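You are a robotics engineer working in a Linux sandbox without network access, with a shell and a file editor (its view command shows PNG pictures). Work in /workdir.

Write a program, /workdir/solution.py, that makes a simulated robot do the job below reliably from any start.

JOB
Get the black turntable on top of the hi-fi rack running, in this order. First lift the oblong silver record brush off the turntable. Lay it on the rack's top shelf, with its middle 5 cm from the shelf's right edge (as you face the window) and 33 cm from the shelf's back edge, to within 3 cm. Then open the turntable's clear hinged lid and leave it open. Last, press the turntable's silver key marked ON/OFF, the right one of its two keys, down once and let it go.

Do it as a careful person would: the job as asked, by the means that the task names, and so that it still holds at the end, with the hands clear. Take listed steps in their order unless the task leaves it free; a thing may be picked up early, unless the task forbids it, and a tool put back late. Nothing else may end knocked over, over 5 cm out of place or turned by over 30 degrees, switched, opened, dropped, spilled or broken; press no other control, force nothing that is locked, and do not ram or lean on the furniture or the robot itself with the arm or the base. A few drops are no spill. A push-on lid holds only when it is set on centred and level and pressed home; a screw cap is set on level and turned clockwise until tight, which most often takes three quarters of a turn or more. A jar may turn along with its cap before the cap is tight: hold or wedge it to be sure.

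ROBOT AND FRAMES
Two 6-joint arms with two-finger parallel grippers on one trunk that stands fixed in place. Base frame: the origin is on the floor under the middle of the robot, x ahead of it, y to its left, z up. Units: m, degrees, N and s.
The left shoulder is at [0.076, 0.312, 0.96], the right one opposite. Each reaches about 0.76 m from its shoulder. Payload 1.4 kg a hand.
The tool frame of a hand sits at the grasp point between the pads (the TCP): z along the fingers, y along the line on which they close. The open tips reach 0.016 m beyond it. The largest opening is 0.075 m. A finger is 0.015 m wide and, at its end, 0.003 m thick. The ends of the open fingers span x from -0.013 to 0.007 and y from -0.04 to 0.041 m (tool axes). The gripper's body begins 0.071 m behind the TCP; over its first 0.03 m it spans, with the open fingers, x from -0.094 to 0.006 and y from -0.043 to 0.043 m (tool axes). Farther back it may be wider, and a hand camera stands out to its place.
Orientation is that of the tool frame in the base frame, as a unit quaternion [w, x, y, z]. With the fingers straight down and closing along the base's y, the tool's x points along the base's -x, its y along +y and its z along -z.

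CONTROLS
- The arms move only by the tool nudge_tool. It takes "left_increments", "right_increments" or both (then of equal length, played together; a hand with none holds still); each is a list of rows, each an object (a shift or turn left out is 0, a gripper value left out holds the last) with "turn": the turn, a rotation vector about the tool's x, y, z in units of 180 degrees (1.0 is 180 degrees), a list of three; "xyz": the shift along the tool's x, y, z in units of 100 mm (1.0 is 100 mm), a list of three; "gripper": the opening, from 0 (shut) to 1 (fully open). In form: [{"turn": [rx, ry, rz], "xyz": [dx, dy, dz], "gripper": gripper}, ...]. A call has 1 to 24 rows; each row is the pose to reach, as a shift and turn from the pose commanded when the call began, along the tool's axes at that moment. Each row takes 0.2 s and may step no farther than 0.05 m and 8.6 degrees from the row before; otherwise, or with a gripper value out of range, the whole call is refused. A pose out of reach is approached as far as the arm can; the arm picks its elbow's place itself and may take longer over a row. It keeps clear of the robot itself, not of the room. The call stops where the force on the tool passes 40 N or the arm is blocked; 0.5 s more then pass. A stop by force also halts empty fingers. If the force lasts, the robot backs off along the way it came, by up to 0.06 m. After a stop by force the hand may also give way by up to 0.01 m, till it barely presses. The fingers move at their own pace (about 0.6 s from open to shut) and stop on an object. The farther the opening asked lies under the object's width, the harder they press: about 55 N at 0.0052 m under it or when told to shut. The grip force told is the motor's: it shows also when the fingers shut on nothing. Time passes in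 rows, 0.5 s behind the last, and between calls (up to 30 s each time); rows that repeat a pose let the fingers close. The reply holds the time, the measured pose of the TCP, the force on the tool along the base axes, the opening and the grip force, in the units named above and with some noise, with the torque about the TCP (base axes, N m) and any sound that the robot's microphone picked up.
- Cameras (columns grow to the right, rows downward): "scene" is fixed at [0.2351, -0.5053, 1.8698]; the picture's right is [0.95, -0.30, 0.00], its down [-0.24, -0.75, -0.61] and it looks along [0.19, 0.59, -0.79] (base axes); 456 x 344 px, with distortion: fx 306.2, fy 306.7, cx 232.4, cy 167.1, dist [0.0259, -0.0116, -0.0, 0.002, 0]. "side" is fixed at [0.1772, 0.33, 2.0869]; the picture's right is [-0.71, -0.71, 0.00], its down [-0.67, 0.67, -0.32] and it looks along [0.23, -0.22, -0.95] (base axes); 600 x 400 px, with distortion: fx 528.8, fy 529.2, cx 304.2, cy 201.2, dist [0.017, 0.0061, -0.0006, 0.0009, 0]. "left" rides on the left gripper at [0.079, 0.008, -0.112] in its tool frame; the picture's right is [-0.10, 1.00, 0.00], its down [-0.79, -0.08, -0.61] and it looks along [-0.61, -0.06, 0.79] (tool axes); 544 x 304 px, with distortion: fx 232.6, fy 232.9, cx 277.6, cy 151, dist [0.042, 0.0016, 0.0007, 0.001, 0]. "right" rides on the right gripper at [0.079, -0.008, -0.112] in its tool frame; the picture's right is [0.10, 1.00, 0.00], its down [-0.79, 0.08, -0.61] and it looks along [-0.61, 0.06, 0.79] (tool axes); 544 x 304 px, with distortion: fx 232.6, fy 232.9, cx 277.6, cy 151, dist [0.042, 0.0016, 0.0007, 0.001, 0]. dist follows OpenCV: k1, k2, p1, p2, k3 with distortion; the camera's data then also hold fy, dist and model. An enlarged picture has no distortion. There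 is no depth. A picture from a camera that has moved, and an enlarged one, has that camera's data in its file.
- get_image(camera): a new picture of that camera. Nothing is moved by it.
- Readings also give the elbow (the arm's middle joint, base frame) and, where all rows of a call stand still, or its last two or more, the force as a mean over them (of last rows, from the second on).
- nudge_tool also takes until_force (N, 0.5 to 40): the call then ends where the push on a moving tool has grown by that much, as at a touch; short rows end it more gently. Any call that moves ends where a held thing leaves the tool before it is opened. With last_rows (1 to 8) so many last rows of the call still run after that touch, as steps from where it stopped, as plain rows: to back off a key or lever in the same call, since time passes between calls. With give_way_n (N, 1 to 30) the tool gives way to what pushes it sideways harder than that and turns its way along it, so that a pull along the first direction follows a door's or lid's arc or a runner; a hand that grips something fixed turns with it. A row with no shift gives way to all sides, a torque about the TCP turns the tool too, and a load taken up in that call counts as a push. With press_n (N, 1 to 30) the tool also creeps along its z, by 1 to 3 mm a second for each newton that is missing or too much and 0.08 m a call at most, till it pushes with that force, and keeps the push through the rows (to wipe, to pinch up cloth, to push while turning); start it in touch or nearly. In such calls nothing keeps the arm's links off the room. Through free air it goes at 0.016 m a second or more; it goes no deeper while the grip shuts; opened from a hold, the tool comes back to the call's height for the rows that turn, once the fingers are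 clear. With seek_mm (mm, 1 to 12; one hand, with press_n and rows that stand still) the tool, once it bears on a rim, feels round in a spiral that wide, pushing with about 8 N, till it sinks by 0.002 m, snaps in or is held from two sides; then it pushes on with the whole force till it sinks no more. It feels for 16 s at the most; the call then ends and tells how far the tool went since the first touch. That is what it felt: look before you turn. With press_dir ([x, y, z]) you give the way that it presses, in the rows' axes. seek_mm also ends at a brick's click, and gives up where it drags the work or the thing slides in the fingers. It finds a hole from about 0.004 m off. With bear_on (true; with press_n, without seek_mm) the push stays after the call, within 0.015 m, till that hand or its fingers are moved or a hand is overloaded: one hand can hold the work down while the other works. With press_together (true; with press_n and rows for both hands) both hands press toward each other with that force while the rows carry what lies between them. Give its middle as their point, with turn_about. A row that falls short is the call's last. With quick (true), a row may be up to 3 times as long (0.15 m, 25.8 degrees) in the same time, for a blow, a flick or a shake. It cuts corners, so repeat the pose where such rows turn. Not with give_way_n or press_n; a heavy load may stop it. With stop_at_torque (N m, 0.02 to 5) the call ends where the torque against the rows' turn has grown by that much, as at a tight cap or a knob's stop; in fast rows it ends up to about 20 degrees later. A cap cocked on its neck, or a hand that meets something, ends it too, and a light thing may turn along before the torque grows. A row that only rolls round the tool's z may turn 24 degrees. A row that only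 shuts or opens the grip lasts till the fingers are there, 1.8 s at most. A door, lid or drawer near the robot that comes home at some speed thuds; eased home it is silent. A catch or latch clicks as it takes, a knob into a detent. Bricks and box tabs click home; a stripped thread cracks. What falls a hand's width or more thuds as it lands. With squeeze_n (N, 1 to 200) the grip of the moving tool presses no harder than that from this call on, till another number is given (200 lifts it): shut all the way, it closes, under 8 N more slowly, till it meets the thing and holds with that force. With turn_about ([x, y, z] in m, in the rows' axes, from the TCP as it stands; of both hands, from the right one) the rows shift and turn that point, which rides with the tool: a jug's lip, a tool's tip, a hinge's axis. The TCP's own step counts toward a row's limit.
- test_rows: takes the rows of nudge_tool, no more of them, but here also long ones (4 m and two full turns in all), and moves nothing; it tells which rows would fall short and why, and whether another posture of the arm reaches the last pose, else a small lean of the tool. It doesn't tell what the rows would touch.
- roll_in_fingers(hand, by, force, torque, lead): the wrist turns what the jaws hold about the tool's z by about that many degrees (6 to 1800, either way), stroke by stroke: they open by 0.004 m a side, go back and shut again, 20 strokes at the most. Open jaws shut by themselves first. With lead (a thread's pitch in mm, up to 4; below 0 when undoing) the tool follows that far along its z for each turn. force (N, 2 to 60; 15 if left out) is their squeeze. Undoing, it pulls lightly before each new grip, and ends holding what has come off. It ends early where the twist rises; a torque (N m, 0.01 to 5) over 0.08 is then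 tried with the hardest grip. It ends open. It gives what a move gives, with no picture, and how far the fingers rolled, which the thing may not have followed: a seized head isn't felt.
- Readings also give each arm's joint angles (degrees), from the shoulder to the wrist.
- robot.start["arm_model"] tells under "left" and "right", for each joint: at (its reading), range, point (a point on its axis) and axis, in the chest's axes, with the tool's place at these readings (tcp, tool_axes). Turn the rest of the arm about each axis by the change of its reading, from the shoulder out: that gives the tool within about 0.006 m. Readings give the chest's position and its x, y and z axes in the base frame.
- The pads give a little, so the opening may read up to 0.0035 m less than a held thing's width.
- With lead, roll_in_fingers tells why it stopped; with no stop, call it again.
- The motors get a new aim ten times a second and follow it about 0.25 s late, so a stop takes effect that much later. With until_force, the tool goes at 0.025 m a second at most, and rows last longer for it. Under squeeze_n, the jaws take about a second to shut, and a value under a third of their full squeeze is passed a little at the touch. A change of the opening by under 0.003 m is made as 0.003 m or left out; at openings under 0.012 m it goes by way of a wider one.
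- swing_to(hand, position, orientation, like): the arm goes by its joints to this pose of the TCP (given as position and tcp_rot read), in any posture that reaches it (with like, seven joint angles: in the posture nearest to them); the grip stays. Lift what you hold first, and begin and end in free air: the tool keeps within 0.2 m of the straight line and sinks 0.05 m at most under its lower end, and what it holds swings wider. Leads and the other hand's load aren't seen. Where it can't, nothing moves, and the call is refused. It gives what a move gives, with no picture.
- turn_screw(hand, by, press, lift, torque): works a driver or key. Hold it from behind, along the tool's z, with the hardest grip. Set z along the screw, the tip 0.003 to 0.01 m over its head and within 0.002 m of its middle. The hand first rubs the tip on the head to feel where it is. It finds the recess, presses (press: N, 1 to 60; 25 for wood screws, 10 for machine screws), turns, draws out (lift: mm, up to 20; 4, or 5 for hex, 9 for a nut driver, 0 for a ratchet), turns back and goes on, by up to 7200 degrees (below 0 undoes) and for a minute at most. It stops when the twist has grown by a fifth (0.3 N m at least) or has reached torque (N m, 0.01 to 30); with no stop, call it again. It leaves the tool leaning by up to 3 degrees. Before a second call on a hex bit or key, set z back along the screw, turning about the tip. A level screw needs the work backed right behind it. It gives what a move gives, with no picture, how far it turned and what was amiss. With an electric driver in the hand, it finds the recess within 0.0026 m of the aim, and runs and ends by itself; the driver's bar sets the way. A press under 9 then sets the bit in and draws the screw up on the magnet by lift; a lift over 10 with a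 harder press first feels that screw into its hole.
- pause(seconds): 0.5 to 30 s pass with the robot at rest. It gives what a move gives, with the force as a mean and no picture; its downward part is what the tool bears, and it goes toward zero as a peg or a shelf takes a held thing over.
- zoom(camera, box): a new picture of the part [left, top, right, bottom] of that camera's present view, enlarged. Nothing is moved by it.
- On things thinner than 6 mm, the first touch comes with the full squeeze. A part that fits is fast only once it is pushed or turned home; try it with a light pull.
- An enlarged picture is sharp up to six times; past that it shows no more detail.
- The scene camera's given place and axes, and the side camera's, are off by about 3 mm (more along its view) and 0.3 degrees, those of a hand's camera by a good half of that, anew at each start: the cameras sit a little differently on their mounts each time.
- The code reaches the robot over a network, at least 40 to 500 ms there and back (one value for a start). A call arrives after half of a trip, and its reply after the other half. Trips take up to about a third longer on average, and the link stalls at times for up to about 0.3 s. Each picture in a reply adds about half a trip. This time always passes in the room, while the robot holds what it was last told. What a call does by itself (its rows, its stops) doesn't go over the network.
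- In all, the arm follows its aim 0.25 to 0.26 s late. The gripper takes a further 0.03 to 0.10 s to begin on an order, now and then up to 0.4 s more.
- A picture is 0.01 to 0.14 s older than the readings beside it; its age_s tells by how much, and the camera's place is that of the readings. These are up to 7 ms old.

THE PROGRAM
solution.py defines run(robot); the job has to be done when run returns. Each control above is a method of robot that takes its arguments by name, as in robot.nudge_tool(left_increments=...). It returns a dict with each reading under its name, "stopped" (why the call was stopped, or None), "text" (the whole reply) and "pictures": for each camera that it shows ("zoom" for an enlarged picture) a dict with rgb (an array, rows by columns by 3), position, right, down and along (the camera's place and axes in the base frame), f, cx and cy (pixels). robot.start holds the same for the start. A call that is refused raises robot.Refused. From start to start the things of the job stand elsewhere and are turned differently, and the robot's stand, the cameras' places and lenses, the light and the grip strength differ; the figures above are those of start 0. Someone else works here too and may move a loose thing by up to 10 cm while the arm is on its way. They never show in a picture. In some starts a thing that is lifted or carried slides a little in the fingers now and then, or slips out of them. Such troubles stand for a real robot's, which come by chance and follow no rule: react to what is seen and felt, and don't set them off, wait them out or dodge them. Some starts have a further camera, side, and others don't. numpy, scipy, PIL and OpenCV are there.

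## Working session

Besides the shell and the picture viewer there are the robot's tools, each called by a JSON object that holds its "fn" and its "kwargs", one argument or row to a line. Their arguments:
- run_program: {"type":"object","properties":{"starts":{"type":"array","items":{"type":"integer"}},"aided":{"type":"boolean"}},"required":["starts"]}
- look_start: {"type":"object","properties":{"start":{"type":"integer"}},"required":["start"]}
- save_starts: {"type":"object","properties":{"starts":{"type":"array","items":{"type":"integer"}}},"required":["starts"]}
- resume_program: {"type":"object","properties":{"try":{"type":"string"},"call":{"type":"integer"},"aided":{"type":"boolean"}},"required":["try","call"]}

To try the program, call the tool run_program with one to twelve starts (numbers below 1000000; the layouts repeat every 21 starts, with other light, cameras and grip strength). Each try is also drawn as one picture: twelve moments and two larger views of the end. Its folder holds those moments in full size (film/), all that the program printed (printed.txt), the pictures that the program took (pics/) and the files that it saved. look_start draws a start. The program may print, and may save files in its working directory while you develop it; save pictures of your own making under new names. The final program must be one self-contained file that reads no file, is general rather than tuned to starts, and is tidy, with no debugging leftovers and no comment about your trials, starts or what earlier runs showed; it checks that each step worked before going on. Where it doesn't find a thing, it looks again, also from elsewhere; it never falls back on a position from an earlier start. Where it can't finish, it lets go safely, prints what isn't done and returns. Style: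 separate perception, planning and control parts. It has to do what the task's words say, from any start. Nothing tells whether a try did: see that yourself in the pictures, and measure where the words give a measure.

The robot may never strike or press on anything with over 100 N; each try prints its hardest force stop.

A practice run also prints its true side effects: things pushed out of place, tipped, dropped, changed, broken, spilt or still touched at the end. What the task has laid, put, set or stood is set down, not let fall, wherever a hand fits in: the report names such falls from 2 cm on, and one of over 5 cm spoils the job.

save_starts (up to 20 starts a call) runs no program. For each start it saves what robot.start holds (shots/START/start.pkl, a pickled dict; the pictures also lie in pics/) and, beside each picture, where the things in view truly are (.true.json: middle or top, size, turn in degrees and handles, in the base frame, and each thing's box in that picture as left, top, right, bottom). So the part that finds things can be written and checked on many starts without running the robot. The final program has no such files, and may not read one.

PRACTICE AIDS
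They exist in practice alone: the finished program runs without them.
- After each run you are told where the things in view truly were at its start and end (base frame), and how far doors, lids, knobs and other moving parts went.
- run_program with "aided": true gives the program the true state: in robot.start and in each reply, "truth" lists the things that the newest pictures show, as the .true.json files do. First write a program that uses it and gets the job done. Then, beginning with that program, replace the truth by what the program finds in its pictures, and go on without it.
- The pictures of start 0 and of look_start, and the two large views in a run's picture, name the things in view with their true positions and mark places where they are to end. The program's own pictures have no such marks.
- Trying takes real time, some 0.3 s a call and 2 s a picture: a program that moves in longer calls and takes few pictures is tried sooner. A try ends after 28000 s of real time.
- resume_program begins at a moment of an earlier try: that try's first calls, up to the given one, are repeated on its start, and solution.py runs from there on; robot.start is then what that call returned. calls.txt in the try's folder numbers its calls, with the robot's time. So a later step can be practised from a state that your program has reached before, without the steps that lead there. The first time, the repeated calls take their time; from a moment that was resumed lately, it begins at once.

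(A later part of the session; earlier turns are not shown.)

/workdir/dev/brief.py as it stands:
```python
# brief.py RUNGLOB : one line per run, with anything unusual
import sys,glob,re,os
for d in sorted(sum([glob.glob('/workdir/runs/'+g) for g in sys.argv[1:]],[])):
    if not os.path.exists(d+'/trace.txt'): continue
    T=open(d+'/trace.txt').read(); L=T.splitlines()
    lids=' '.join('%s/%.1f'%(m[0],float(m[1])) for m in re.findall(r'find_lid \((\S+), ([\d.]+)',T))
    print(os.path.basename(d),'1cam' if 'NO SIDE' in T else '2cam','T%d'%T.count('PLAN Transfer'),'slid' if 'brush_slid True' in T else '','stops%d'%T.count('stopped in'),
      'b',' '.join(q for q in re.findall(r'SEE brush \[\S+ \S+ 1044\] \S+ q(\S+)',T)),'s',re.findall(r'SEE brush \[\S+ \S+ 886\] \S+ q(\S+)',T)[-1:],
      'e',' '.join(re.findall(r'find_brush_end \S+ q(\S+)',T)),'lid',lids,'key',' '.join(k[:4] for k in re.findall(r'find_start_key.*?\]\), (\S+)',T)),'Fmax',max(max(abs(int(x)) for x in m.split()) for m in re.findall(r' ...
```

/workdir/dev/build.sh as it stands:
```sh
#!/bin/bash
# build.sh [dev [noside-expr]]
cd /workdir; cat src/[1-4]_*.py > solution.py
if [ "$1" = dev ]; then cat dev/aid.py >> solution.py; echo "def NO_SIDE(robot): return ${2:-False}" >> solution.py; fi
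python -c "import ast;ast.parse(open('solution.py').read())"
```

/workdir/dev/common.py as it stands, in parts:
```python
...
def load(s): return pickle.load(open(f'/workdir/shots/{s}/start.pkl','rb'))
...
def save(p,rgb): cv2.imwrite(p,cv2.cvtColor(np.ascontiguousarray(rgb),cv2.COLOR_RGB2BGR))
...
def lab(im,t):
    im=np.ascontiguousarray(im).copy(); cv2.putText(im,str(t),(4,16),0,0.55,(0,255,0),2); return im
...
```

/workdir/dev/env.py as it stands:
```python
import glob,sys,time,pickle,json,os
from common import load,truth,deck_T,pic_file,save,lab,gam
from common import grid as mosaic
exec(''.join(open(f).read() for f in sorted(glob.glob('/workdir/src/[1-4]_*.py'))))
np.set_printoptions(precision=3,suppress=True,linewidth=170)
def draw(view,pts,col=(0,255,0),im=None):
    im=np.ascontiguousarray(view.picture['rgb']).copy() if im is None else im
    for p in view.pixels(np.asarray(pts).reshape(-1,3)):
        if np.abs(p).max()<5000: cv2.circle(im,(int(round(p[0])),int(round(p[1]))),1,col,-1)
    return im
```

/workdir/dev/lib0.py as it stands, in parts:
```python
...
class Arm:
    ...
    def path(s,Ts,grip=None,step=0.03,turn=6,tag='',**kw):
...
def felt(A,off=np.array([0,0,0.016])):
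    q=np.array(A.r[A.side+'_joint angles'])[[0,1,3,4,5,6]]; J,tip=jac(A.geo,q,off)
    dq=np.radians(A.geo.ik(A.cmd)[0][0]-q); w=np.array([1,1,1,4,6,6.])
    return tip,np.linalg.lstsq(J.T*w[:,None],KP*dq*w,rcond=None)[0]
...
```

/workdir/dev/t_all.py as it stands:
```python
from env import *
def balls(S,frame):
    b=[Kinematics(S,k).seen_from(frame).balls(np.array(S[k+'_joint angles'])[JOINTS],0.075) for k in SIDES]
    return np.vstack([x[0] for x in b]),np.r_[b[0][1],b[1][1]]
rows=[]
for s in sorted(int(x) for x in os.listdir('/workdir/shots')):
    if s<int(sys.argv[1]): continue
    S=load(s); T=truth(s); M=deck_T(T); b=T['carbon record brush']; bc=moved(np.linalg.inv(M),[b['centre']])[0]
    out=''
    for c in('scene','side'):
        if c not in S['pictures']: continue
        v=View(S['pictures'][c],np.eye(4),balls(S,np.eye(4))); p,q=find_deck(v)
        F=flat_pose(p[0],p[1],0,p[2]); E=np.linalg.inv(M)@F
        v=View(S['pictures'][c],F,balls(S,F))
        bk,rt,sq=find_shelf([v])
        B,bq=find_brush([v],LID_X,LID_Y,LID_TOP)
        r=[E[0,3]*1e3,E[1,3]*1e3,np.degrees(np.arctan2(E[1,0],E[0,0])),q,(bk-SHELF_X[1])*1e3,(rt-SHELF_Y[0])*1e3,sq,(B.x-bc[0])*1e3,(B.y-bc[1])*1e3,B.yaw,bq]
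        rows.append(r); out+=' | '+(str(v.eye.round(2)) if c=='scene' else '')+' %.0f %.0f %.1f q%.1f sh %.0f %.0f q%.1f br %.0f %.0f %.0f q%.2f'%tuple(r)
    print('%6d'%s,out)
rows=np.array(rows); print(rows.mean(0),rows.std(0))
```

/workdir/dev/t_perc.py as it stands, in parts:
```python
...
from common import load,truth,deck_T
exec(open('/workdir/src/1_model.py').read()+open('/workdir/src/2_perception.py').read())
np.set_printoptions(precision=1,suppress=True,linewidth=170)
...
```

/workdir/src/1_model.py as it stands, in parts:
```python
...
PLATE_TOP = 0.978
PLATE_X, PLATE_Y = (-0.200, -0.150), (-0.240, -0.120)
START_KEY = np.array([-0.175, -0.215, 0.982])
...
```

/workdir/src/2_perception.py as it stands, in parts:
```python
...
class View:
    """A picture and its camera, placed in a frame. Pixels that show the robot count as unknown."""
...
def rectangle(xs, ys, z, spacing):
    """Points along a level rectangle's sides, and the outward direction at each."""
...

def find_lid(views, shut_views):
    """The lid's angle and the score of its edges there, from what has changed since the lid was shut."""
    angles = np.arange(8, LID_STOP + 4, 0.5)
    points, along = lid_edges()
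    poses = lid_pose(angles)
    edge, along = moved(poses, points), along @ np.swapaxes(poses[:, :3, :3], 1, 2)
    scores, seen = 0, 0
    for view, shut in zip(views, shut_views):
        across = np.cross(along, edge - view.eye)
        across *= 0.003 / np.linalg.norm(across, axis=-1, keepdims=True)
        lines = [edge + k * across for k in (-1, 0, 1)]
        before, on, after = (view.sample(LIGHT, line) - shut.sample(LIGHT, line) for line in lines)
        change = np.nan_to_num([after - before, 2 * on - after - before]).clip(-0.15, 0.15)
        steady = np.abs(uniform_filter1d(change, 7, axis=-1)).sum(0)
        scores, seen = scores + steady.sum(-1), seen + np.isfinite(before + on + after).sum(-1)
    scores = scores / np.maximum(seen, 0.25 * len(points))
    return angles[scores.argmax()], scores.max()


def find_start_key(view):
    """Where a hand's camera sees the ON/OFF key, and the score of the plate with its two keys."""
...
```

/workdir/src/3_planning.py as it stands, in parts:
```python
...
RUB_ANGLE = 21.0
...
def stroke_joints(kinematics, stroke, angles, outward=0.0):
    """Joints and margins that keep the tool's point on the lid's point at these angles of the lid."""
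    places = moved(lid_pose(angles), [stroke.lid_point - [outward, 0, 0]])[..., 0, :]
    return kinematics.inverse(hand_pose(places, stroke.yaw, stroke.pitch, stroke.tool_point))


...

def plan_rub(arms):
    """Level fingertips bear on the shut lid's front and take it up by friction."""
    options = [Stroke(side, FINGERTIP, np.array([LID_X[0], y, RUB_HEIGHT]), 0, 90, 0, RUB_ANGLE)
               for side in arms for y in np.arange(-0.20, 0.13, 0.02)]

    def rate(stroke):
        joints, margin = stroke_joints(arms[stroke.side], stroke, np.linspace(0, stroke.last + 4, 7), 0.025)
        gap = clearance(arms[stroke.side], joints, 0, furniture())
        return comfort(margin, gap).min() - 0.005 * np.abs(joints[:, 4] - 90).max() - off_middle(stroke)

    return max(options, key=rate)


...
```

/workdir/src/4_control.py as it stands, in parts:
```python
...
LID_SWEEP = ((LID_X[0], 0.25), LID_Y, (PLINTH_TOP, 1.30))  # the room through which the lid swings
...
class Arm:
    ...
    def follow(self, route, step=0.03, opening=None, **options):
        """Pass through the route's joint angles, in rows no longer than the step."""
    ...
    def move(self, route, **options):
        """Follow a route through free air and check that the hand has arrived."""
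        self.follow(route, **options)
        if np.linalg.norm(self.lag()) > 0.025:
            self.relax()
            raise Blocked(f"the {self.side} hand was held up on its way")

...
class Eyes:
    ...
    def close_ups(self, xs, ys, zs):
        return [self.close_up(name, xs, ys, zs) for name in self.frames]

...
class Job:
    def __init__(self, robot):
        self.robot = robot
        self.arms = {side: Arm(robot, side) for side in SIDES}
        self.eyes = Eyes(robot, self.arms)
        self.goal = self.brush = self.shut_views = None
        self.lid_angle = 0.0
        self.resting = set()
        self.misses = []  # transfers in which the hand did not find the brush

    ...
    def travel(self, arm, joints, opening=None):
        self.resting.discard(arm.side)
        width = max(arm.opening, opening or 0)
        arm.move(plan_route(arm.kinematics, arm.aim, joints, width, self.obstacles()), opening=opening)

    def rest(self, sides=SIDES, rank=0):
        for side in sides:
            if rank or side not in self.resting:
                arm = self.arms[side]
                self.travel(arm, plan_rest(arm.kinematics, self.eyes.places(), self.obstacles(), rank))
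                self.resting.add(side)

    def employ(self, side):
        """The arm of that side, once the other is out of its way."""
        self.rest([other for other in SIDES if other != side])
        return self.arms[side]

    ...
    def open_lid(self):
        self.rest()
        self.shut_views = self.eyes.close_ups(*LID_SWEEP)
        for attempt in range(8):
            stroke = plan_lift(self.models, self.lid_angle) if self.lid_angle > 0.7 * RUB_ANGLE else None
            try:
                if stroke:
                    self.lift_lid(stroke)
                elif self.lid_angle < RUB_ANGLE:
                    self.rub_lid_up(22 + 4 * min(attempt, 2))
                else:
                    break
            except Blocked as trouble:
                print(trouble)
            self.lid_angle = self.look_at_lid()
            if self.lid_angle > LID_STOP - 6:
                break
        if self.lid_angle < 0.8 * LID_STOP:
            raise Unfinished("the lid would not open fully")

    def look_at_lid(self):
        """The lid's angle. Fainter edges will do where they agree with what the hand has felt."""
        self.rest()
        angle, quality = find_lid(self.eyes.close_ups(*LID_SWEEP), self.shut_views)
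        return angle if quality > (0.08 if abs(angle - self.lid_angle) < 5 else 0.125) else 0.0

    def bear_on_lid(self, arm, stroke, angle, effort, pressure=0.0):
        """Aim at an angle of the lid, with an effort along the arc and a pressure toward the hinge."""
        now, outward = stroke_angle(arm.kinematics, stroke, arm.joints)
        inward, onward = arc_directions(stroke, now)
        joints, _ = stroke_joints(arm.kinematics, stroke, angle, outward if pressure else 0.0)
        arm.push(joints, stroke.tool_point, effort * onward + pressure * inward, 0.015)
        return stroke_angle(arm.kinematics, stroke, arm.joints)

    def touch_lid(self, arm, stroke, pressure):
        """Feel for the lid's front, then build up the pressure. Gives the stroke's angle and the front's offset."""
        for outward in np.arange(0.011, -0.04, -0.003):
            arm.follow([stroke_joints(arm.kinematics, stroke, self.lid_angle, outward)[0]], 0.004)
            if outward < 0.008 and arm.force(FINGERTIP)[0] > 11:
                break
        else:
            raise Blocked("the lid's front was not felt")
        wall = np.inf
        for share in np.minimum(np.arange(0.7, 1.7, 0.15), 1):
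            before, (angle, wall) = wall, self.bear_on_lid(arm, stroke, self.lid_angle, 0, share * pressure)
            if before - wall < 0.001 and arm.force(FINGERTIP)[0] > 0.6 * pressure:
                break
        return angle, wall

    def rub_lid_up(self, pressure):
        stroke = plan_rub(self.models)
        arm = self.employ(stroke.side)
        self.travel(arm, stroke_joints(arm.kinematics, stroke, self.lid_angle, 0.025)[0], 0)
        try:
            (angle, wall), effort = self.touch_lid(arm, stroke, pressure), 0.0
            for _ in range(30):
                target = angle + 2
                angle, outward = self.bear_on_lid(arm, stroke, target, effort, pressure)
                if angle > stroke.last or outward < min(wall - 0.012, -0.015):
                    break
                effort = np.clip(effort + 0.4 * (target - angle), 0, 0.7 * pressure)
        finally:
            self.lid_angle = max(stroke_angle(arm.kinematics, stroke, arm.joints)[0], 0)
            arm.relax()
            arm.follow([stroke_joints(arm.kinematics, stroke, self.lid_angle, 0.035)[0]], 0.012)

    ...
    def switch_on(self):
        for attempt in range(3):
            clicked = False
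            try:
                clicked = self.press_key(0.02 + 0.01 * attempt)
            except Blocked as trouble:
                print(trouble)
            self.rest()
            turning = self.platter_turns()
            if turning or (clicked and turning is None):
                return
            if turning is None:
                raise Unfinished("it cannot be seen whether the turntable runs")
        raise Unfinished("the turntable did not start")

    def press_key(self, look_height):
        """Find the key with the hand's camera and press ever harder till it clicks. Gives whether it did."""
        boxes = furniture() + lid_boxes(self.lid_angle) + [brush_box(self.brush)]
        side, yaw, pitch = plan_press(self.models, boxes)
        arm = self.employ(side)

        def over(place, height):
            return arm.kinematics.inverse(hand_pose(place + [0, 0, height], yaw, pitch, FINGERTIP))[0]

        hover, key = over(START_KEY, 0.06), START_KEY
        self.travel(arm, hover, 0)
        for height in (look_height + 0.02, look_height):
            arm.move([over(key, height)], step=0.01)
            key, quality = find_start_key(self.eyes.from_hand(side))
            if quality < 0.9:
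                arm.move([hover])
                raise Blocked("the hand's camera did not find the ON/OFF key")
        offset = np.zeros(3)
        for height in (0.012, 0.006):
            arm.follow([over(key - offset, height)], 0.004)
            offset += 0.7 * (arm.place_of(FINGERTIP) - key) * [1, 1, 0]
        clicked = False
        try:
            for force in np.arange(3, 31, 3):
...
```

View /workdir/v/show.png

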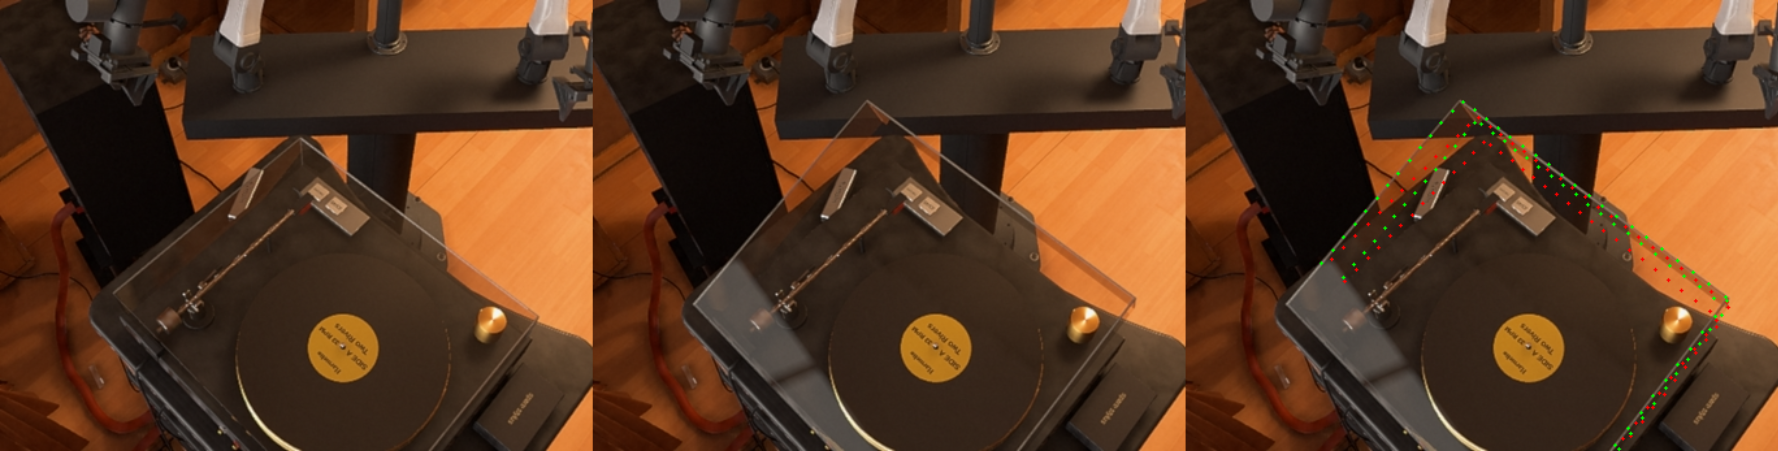

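```bash
cd /workdir && cat > dev/sub.py <<'EOF'
def sub(p,*pairs):
    p='/workdir/src/'+p; s=open(p).read()
    for a,b in pairs:
        assert s.count(a)==1,(p,a,s.count(a)); s=s.replace(a,b)
    open(p,'w').write(s)
EOF
cd dev; python - <<'EOF'
from sub import sub
sub('2_perception.py',
('''def find_lid(views, shut_views):
    """The lid's angle and the score of its edges there, from what has changed since the lid was shut."""''',
'''def find_lid(views, shut_views, felt):
    """The lid's angle, from the edges that have appeared since it was shut. The felt angle settles doubts."""'''),
('''    return angles[scores.argmax()], scores.max()
''','''    scores = scores + 0.04 * np.exp(-((angles - felt) / 7) ** 2)
    return angles[scores.argmax()] if scores.max() > 0.135 else 0.0
'''))
sub('4_control.py',
('''        self.shut_views = self.eyes.close_ups(*LID_SWEEP)
''','''        shut_views, felt = self.eyes.close_ups(*LID_SWEEP), 0.0
'''),
('''                    self.rub_lid_up(22 + 4 * min(attempt, 2))
''','''                    self.rub_lid_up(attempt)
'''),
('''            self.lid_angle = self.look_at_lid()
''','''            felt = max(felt, self.lid_angle)
            self.rest()
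            self.lid_angle = find_lid(self.eyes.close_ups(*LID_SWEEP), shut_views, felt)
'''),
('''    def look_at_lid(self):
        """The lid's angle. Fainter edges will do where they agree with what the hand has felt."""
        self.rest()
        angle, quality = find_lid(self.eyes.close_ups(*LID_SWEEP), self.shut_views)
        return angle if quality > (0.08 if abs(angle - self.lid_angle) < 5 else 0.125) else 0.0

''',''),
('self.goal = self.brush = self.shut_views = None','self.goal = self.brush = None'),
('''    def touch_lid(self, arm, stroke, pressure):''','''    def touch_lid(self, arm, stroke, pressure):'''),
('''arm.follow([stroke_joints(arm.kinematics, stroke, self.lid_angle, outward)[0]], 0.004)''','''arm.follow([stroke_joints(arm.kinematics, stroke, stroke.first, outward)[0]], 0.004)'''),
('''self.bear_on_lid(arm, stroke, self.lid_angle, 0, share * pressure)''','''self.bear_on_lid(arm, stroke, stroke.first, 0, share * pressure)'''),
('''    def rub_lid_up(self, pressure):
        stroke = plan_rub(self.models)
        arm = self.employ(stroke.side)
        self.travel(arm, stroke_joints(arm.kinematics, stroke, self.lid_angle, 0.025)[0], 0)
''','''    def rub_lid_up(self, attempt):
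        """Raise the lid by friction. Later attempts press harder, and every other one begins lower down."""
        pressure = 22 + 4 * min(attempt, 2)
        stroke = plan_rub(self.models, self.lid_angle if attempt % 2 else max(self.lid_angle - 4, 0))
        arm = self.employ(stroke.side)
        self.travel(arm, stroke_joints(arm.kinematics, stroke, stroke.first, 0.025)[0], 0)
'''))
sub('3_planning.py',
('def plan_rub(arms):','def plan_rub(arms, angle):'),
('0, 90, 0, RUB_ANGLE)','0, 90, angle, RUB_ANGLE)'))
EOF
cat > t_lid2.py <<'EOF'
from env import *
def V(p): return View(*p[1:])
E={k:[] for k in (0,4,8,-6)}; shut=[]
for f in sorted(glob.glob('/workdir/runs/0*/log.pkl')):
    L=[e for e in pickle.load(open(f,'rb')) if len(e)==5]; shelf=[e for e in L if e[0]=='find_shelf']; first=True
    for name,n,args,res,tr in L:
        if name!='find_lid' or tr is None: continue
        v,s=[V(p) for p in args[0]],[V(p) for p in args[1]]
        for i in range(len(v)):
            if tr['lid']>5:
                for k in E: E[k].append(find_lid([v[i]],[s[i]],tr['lid']+k)-tr['lid'])
            else: shut+=[find_lid([v[i]],[s[i]],k) for k in (6,20)]
            if first and shelf: shut+=[find_lid([V(shelf[0][2][0][i])],[s[i]],k) for k in (6,20)]
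        first=False
for k in E: print(k,len(E[k]),np.sort(E[k])[[0,1,2,-8,-7,-3,-2,-1]])
print('shut',len(shut),np.sort(shut)[-5:])
EOF
python t_lid2.py; python - <<'EOF'
import sys; sys.path.insert(0,'/workdir/dev')
from env import *
ims=[]
for r,names in (('026_start2026',('find_start_key',)),('026_start3200',('find_brush_end',)),('026_start3242',('find_brush_end',))):
    L=[e for e in pickle.load(open(f'/workdir/runs/{r}/log.pkl','rb')) if e[0] in names][:2]
    for e in L:
        v=View(*e[2][0][1:]); im=v.picture['rgb']
        if e[0]=='find_start_key':
            k,q=find_start_key(v); im=draw(v,rectangle(PLATE_X,PLATE_Y,PLATE_TOP,.01)[0]+k-START_KEY); print(k-START_KEY,q)
        else: print(e[3])
        ims.append(lab(im,r[4:]))
save('/workdir/v/show.png',mosaic(ims,3))
EOF
```

```text
0 184 [-1.6 -1.2 -1.1  0.9  0.9  1.6  1.9  2.2]
4 184 [-1.6 -1.1 -1.1  1.5  1.5  1.9  2.2  2.5]
8 184 [-1.6 -1.1 -1.1  1.9  2.2  7.5  7.5  7.5]
-6 184 [-8.5 -8.5 -8.5  0.6  0.6  0.9  1.1  1.6]
shut 128 [0. 0. 0. 0. 0.]
[0.018 0.004 0.008] 0.986284797943963
[0.021 0.007 0.005] 1.0923078016281127
(array([ 0.007 , -0.001 , -0.0085]), np.float64(1.120470441232787))
(array([ 0.004 , -0.0005, -0.01  ]), np.float64(1.2488068786105537))
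(array([-0.001 , -0.0125, -0.004 ]), np.float64(1.1345730990515814))
(array([ 0.   , -0.014, -0.002]), np.float64(1.1976658808892715))
```

View /workdir/v/show.png

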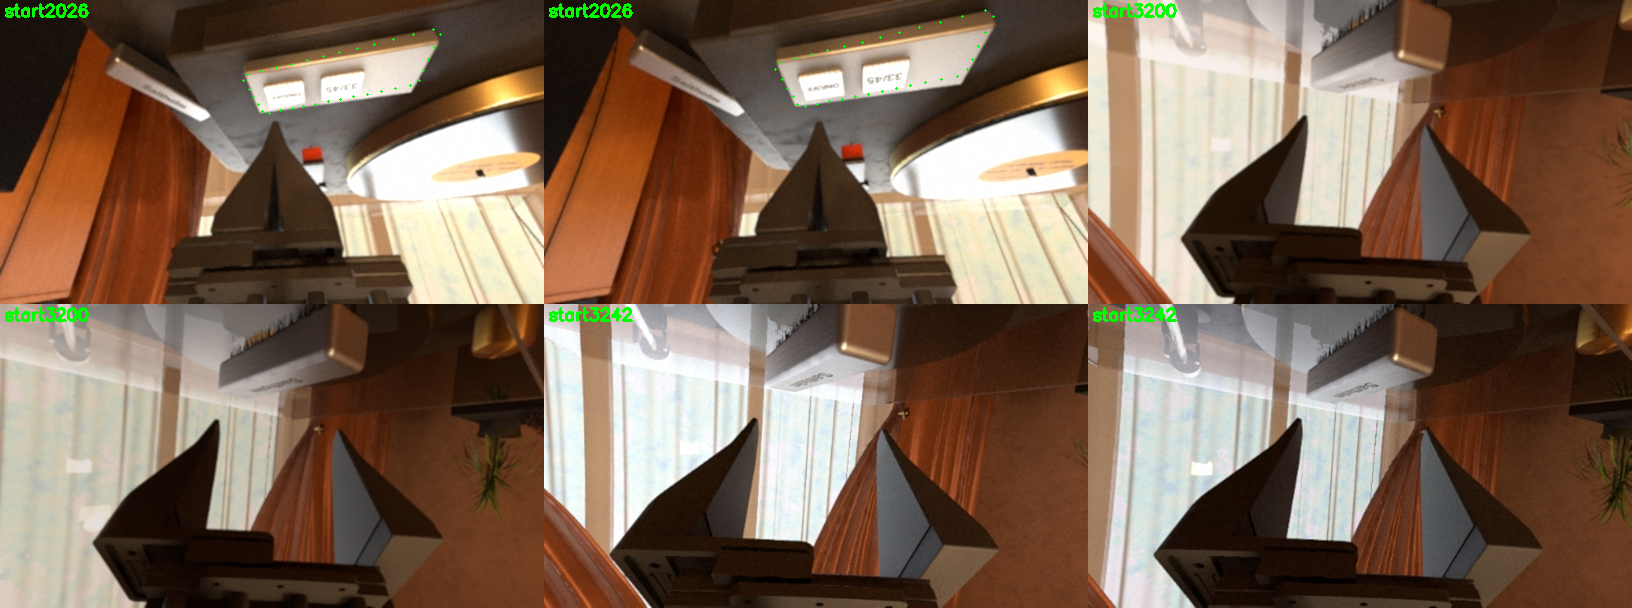

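```bash
cd /workdir && grep -h find_start_key runs/0*/trace.txt | sed -E 's/.*\]\), ([0-9.]+).*/\1/' | sort -n | awk '{a[NR]=$1} END{for(i=1;i<=8;i++)printf "%.2f ",a[i]; print "n="NR, "median",a[int(NR/2)]}'; cat dev/t_keyfalse.py; cd dev; timeout 500 python t_keyfalse.py | tail -8
```

```text
0.99 1.09 1.10 1.11 1.13 1.13 1.15 1.17 n=88 median 1.2315986141204833
from env import *
pos=[];neg=[]
for d in sorted(glob.glob('/workdir/runs/01[4-9]*')+glob.glob('/workdir/runs/02*')):
    if not os.path.exists(d+'/log.pkl'): continue
    L=pickle.load(open(d+'/log.pkl','rb')); out=''
    for name,n,a,r,t in L:
        if name!='find_start_key': continue
        _,pic,frame,_=a[0]; k,q=find_start_key(View(pic,frame)); pos.append(q); out+=' | %s %.2f'%(((k-START_KEY)*1000).round().astype(int),q)
        for dx,dy in((0,0.055),(0,-0.055),(0.05,0),(-0.05,0)):
            sh=np.array([dx,dy,0])+(k-START_KEY)*[1,1,0]
            k2,q2=find_start_key(View(pic,frame@flat_pose(*sh,0)))
            if np.linalg.norm((k2+sh-k)[:2])>0.01: neg.append(q2)
    print(os.path.basename(d),out,flush=True); del L
print(np.sort(pos)[:8].round(2),np.sort(neg)[::-1][:12].round(2),len(neg))
026_start2026  | [18  4  8] 0.99 | [21  7  5] 1.09
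026_start3200  | [ -5 -13  -5] 1.18 | [ -4 -11  -6] 1.13
026_start3221  | [13 -3 -2] 1.20 | [16 -1 -5] 1.18
026_start3242  | [ 3 -9 -1] 1.22 | [ 4 -7 -2] 1.18
026_start3263  | [13 -4 -5] 1.24 | [13 -3 -5] 1.23
026_start3292  | [ 1 -2 -2] 1.21 | [ 3 -2 -2] 1.22
026_start3305  | [ 7  1 -5] 1.21 | [ 8  3 -5] 1.21
[0.99 1.09 1.1  1.11 1.13 1.13 1.15 1.17] [0.96 0.96 0.94 0.94 0.93 0.92 0.92 0.91 0.91 0.91 0.9  0.9 ] 169
```

```bash
cd /workdir/dev && python - <<'EOF'
from sub import sub
sub('4_control.py',
('clicked = self.press_key(0.02 + 0.01 * attempt)','clicked = self.press_key(attempt)'),
('def press_key(self, look_height):','def press_key(self, attempt):'),
('''        for height in (look_height + 0.02, look_height):
''','''        for height in np.array([0.04, 0.02]) + 0.01 * attempt:
'''),
('''            if quality < 0.9:
                arm.move([hover])''','''            if quality < 0.9 - 0.07 * attempt:
                arm.move([hover])'''))
EOF
sed -i "s/lids=' '.join.*/lids=' '.join('%s(%s)'%m for m in re.findall(r'find_lid (\\\\S+) .* lid (\\\\S+)',T))/" brief.py; grep -n "lids=" brief.py
sed -i "s/if s<int(sys.argv\[1\]): continue/if not int(sys.argv[1])<=s<=int(sys.argv[2]): continue/; s/for c in('scene','side'):/for c in('scene',):/" t_all.py; python t_all.py 3150 3171; cd ..; dev/build.sh dev True
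```

```text
6:    lids=' '.join('%s(%s)'%m for m in re.findall(r'find_lid (\S+) .* lid (\S+)',T))
  3150  | [ 0.07 -0.95  1.72] -7 3 0.1 q1.5 sh 4 -2 q1.1 br 3 2 -0 q0.60
  3151  | [-0.41 -0.83  1.83] 1 3 -0.1 q1.6 sh -1 -0 q0.8 br 1 2 -0 q0.52
  3152  | [-0.32 -0.88  1.76] 1 9 0.2 q1.6 sh -0 -3 q0.9 br 2 -1 -2 q0.60
  3153  | [-0.71 -1.    1.99] 3 12 0.1 q1.4 sh -4 2 q0.7 br 2 -0 -2 q0.59
  3154  | [-0.79  0.39  2.18] 3 -9 -0.8 q1.4 sh -3 -1 q1.0 br 1 1 2 q0.66
  3155  | [-0.42 -0.85  1.81] -4 6 0.8 q1.4 sh -3 -3 q0.7 br 3 -0 -2 q0.62
  3156  | [-0.14 -0.7   1.95] -4 -4 0.4 q1.6 sh -5 -3 q0.9 br -2 -5 0 q0.55
  3157  | [-0.14 -1.21  1.93] -0 -0 -0.1 q1.7 sh -0 -2 q0.9 br 2 2 -3 q0.58
  3158  | [0.57 0.08 1.81] -6 -6 0.6 q1.3 sh -0 1 q0.8 br -0 -1 0 q0.60
  3159  | [ 0.2  -0.68  1.91] -8 9 -0.1 q1.4 sh 6 -5 q1.0 br 4 0 0 q0.51
  3160  | [-0.6   0.24  1.91] 1 5 0.0 q1.6 sh -2 3 q1.1 br 1 2 2 q0.64
  3161  | [-0.48 -0.85  1.78] -7 8 0.5 q1.3 sh -1 1 q0.9 br 5 1 -3 q0.57
  3162  | [-0.77  0.12  1.86] 9 4 0.0 q1.3 sh -5 -1 q1.1 br 1 -4 0 q0.64
  3163  | [-0.39 -0.9   2.24] -4 2 -0.1 q1.6 sh -0 -0 q0.7 br 1 2 -0 q0.58
  3164  | [-0.51 -0.67  1.87] 2 -7 0.0 q1.7 sh -2 -1 q0.9 br 1 1 -0 q0.65
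  3165  | [-0.36 -0.93  1.74] -4 -2 0.1 q1.4 sh -3 -3 q0.7 br -0 1 -0 q0.50
  3166  | [-0.61  0.27  1.97] -5 4 0.3 q1.9 sh -1 1 q1.0 br 1 -1 0 q0.67
  3167  | [ 0.01 -1.01  1.64] 2 -3 0.4 q1.3 sh 4 -3 q0.9 br 0 2 2 q0.54
  3168  | [-0.47 -1.13  2.03] -2 9 0.2 q1.5 sh -0 -1 q0.9 br 0 1 -1 q0.62
  3169  | [-0.17 -0.95  1.69] -3 5 0.1 q1.9 sh 1 -4 q0.9 br 3 2 -4 q0.56
  3170  | [-0.44 -0.85  1.75] 3 9 -0.1 q1.5 sh -1 -0 q0.8 br 1 0 0 q0.64
  3171  | [-0.33 -1.14  2.04] -6 -3 0.1 q1.6 sh -2 1 q0.9 br 1 1 0 q0.52
[-1.337  2.188  0.119  1.526 -0.818 -1.045  0.896  1.208  0.263 -0.477  0.59 ] [4.317 5.813 0.307 0.164 2.724 2.033 0.123 1.455 1.9   1.556 0.05 ]
```

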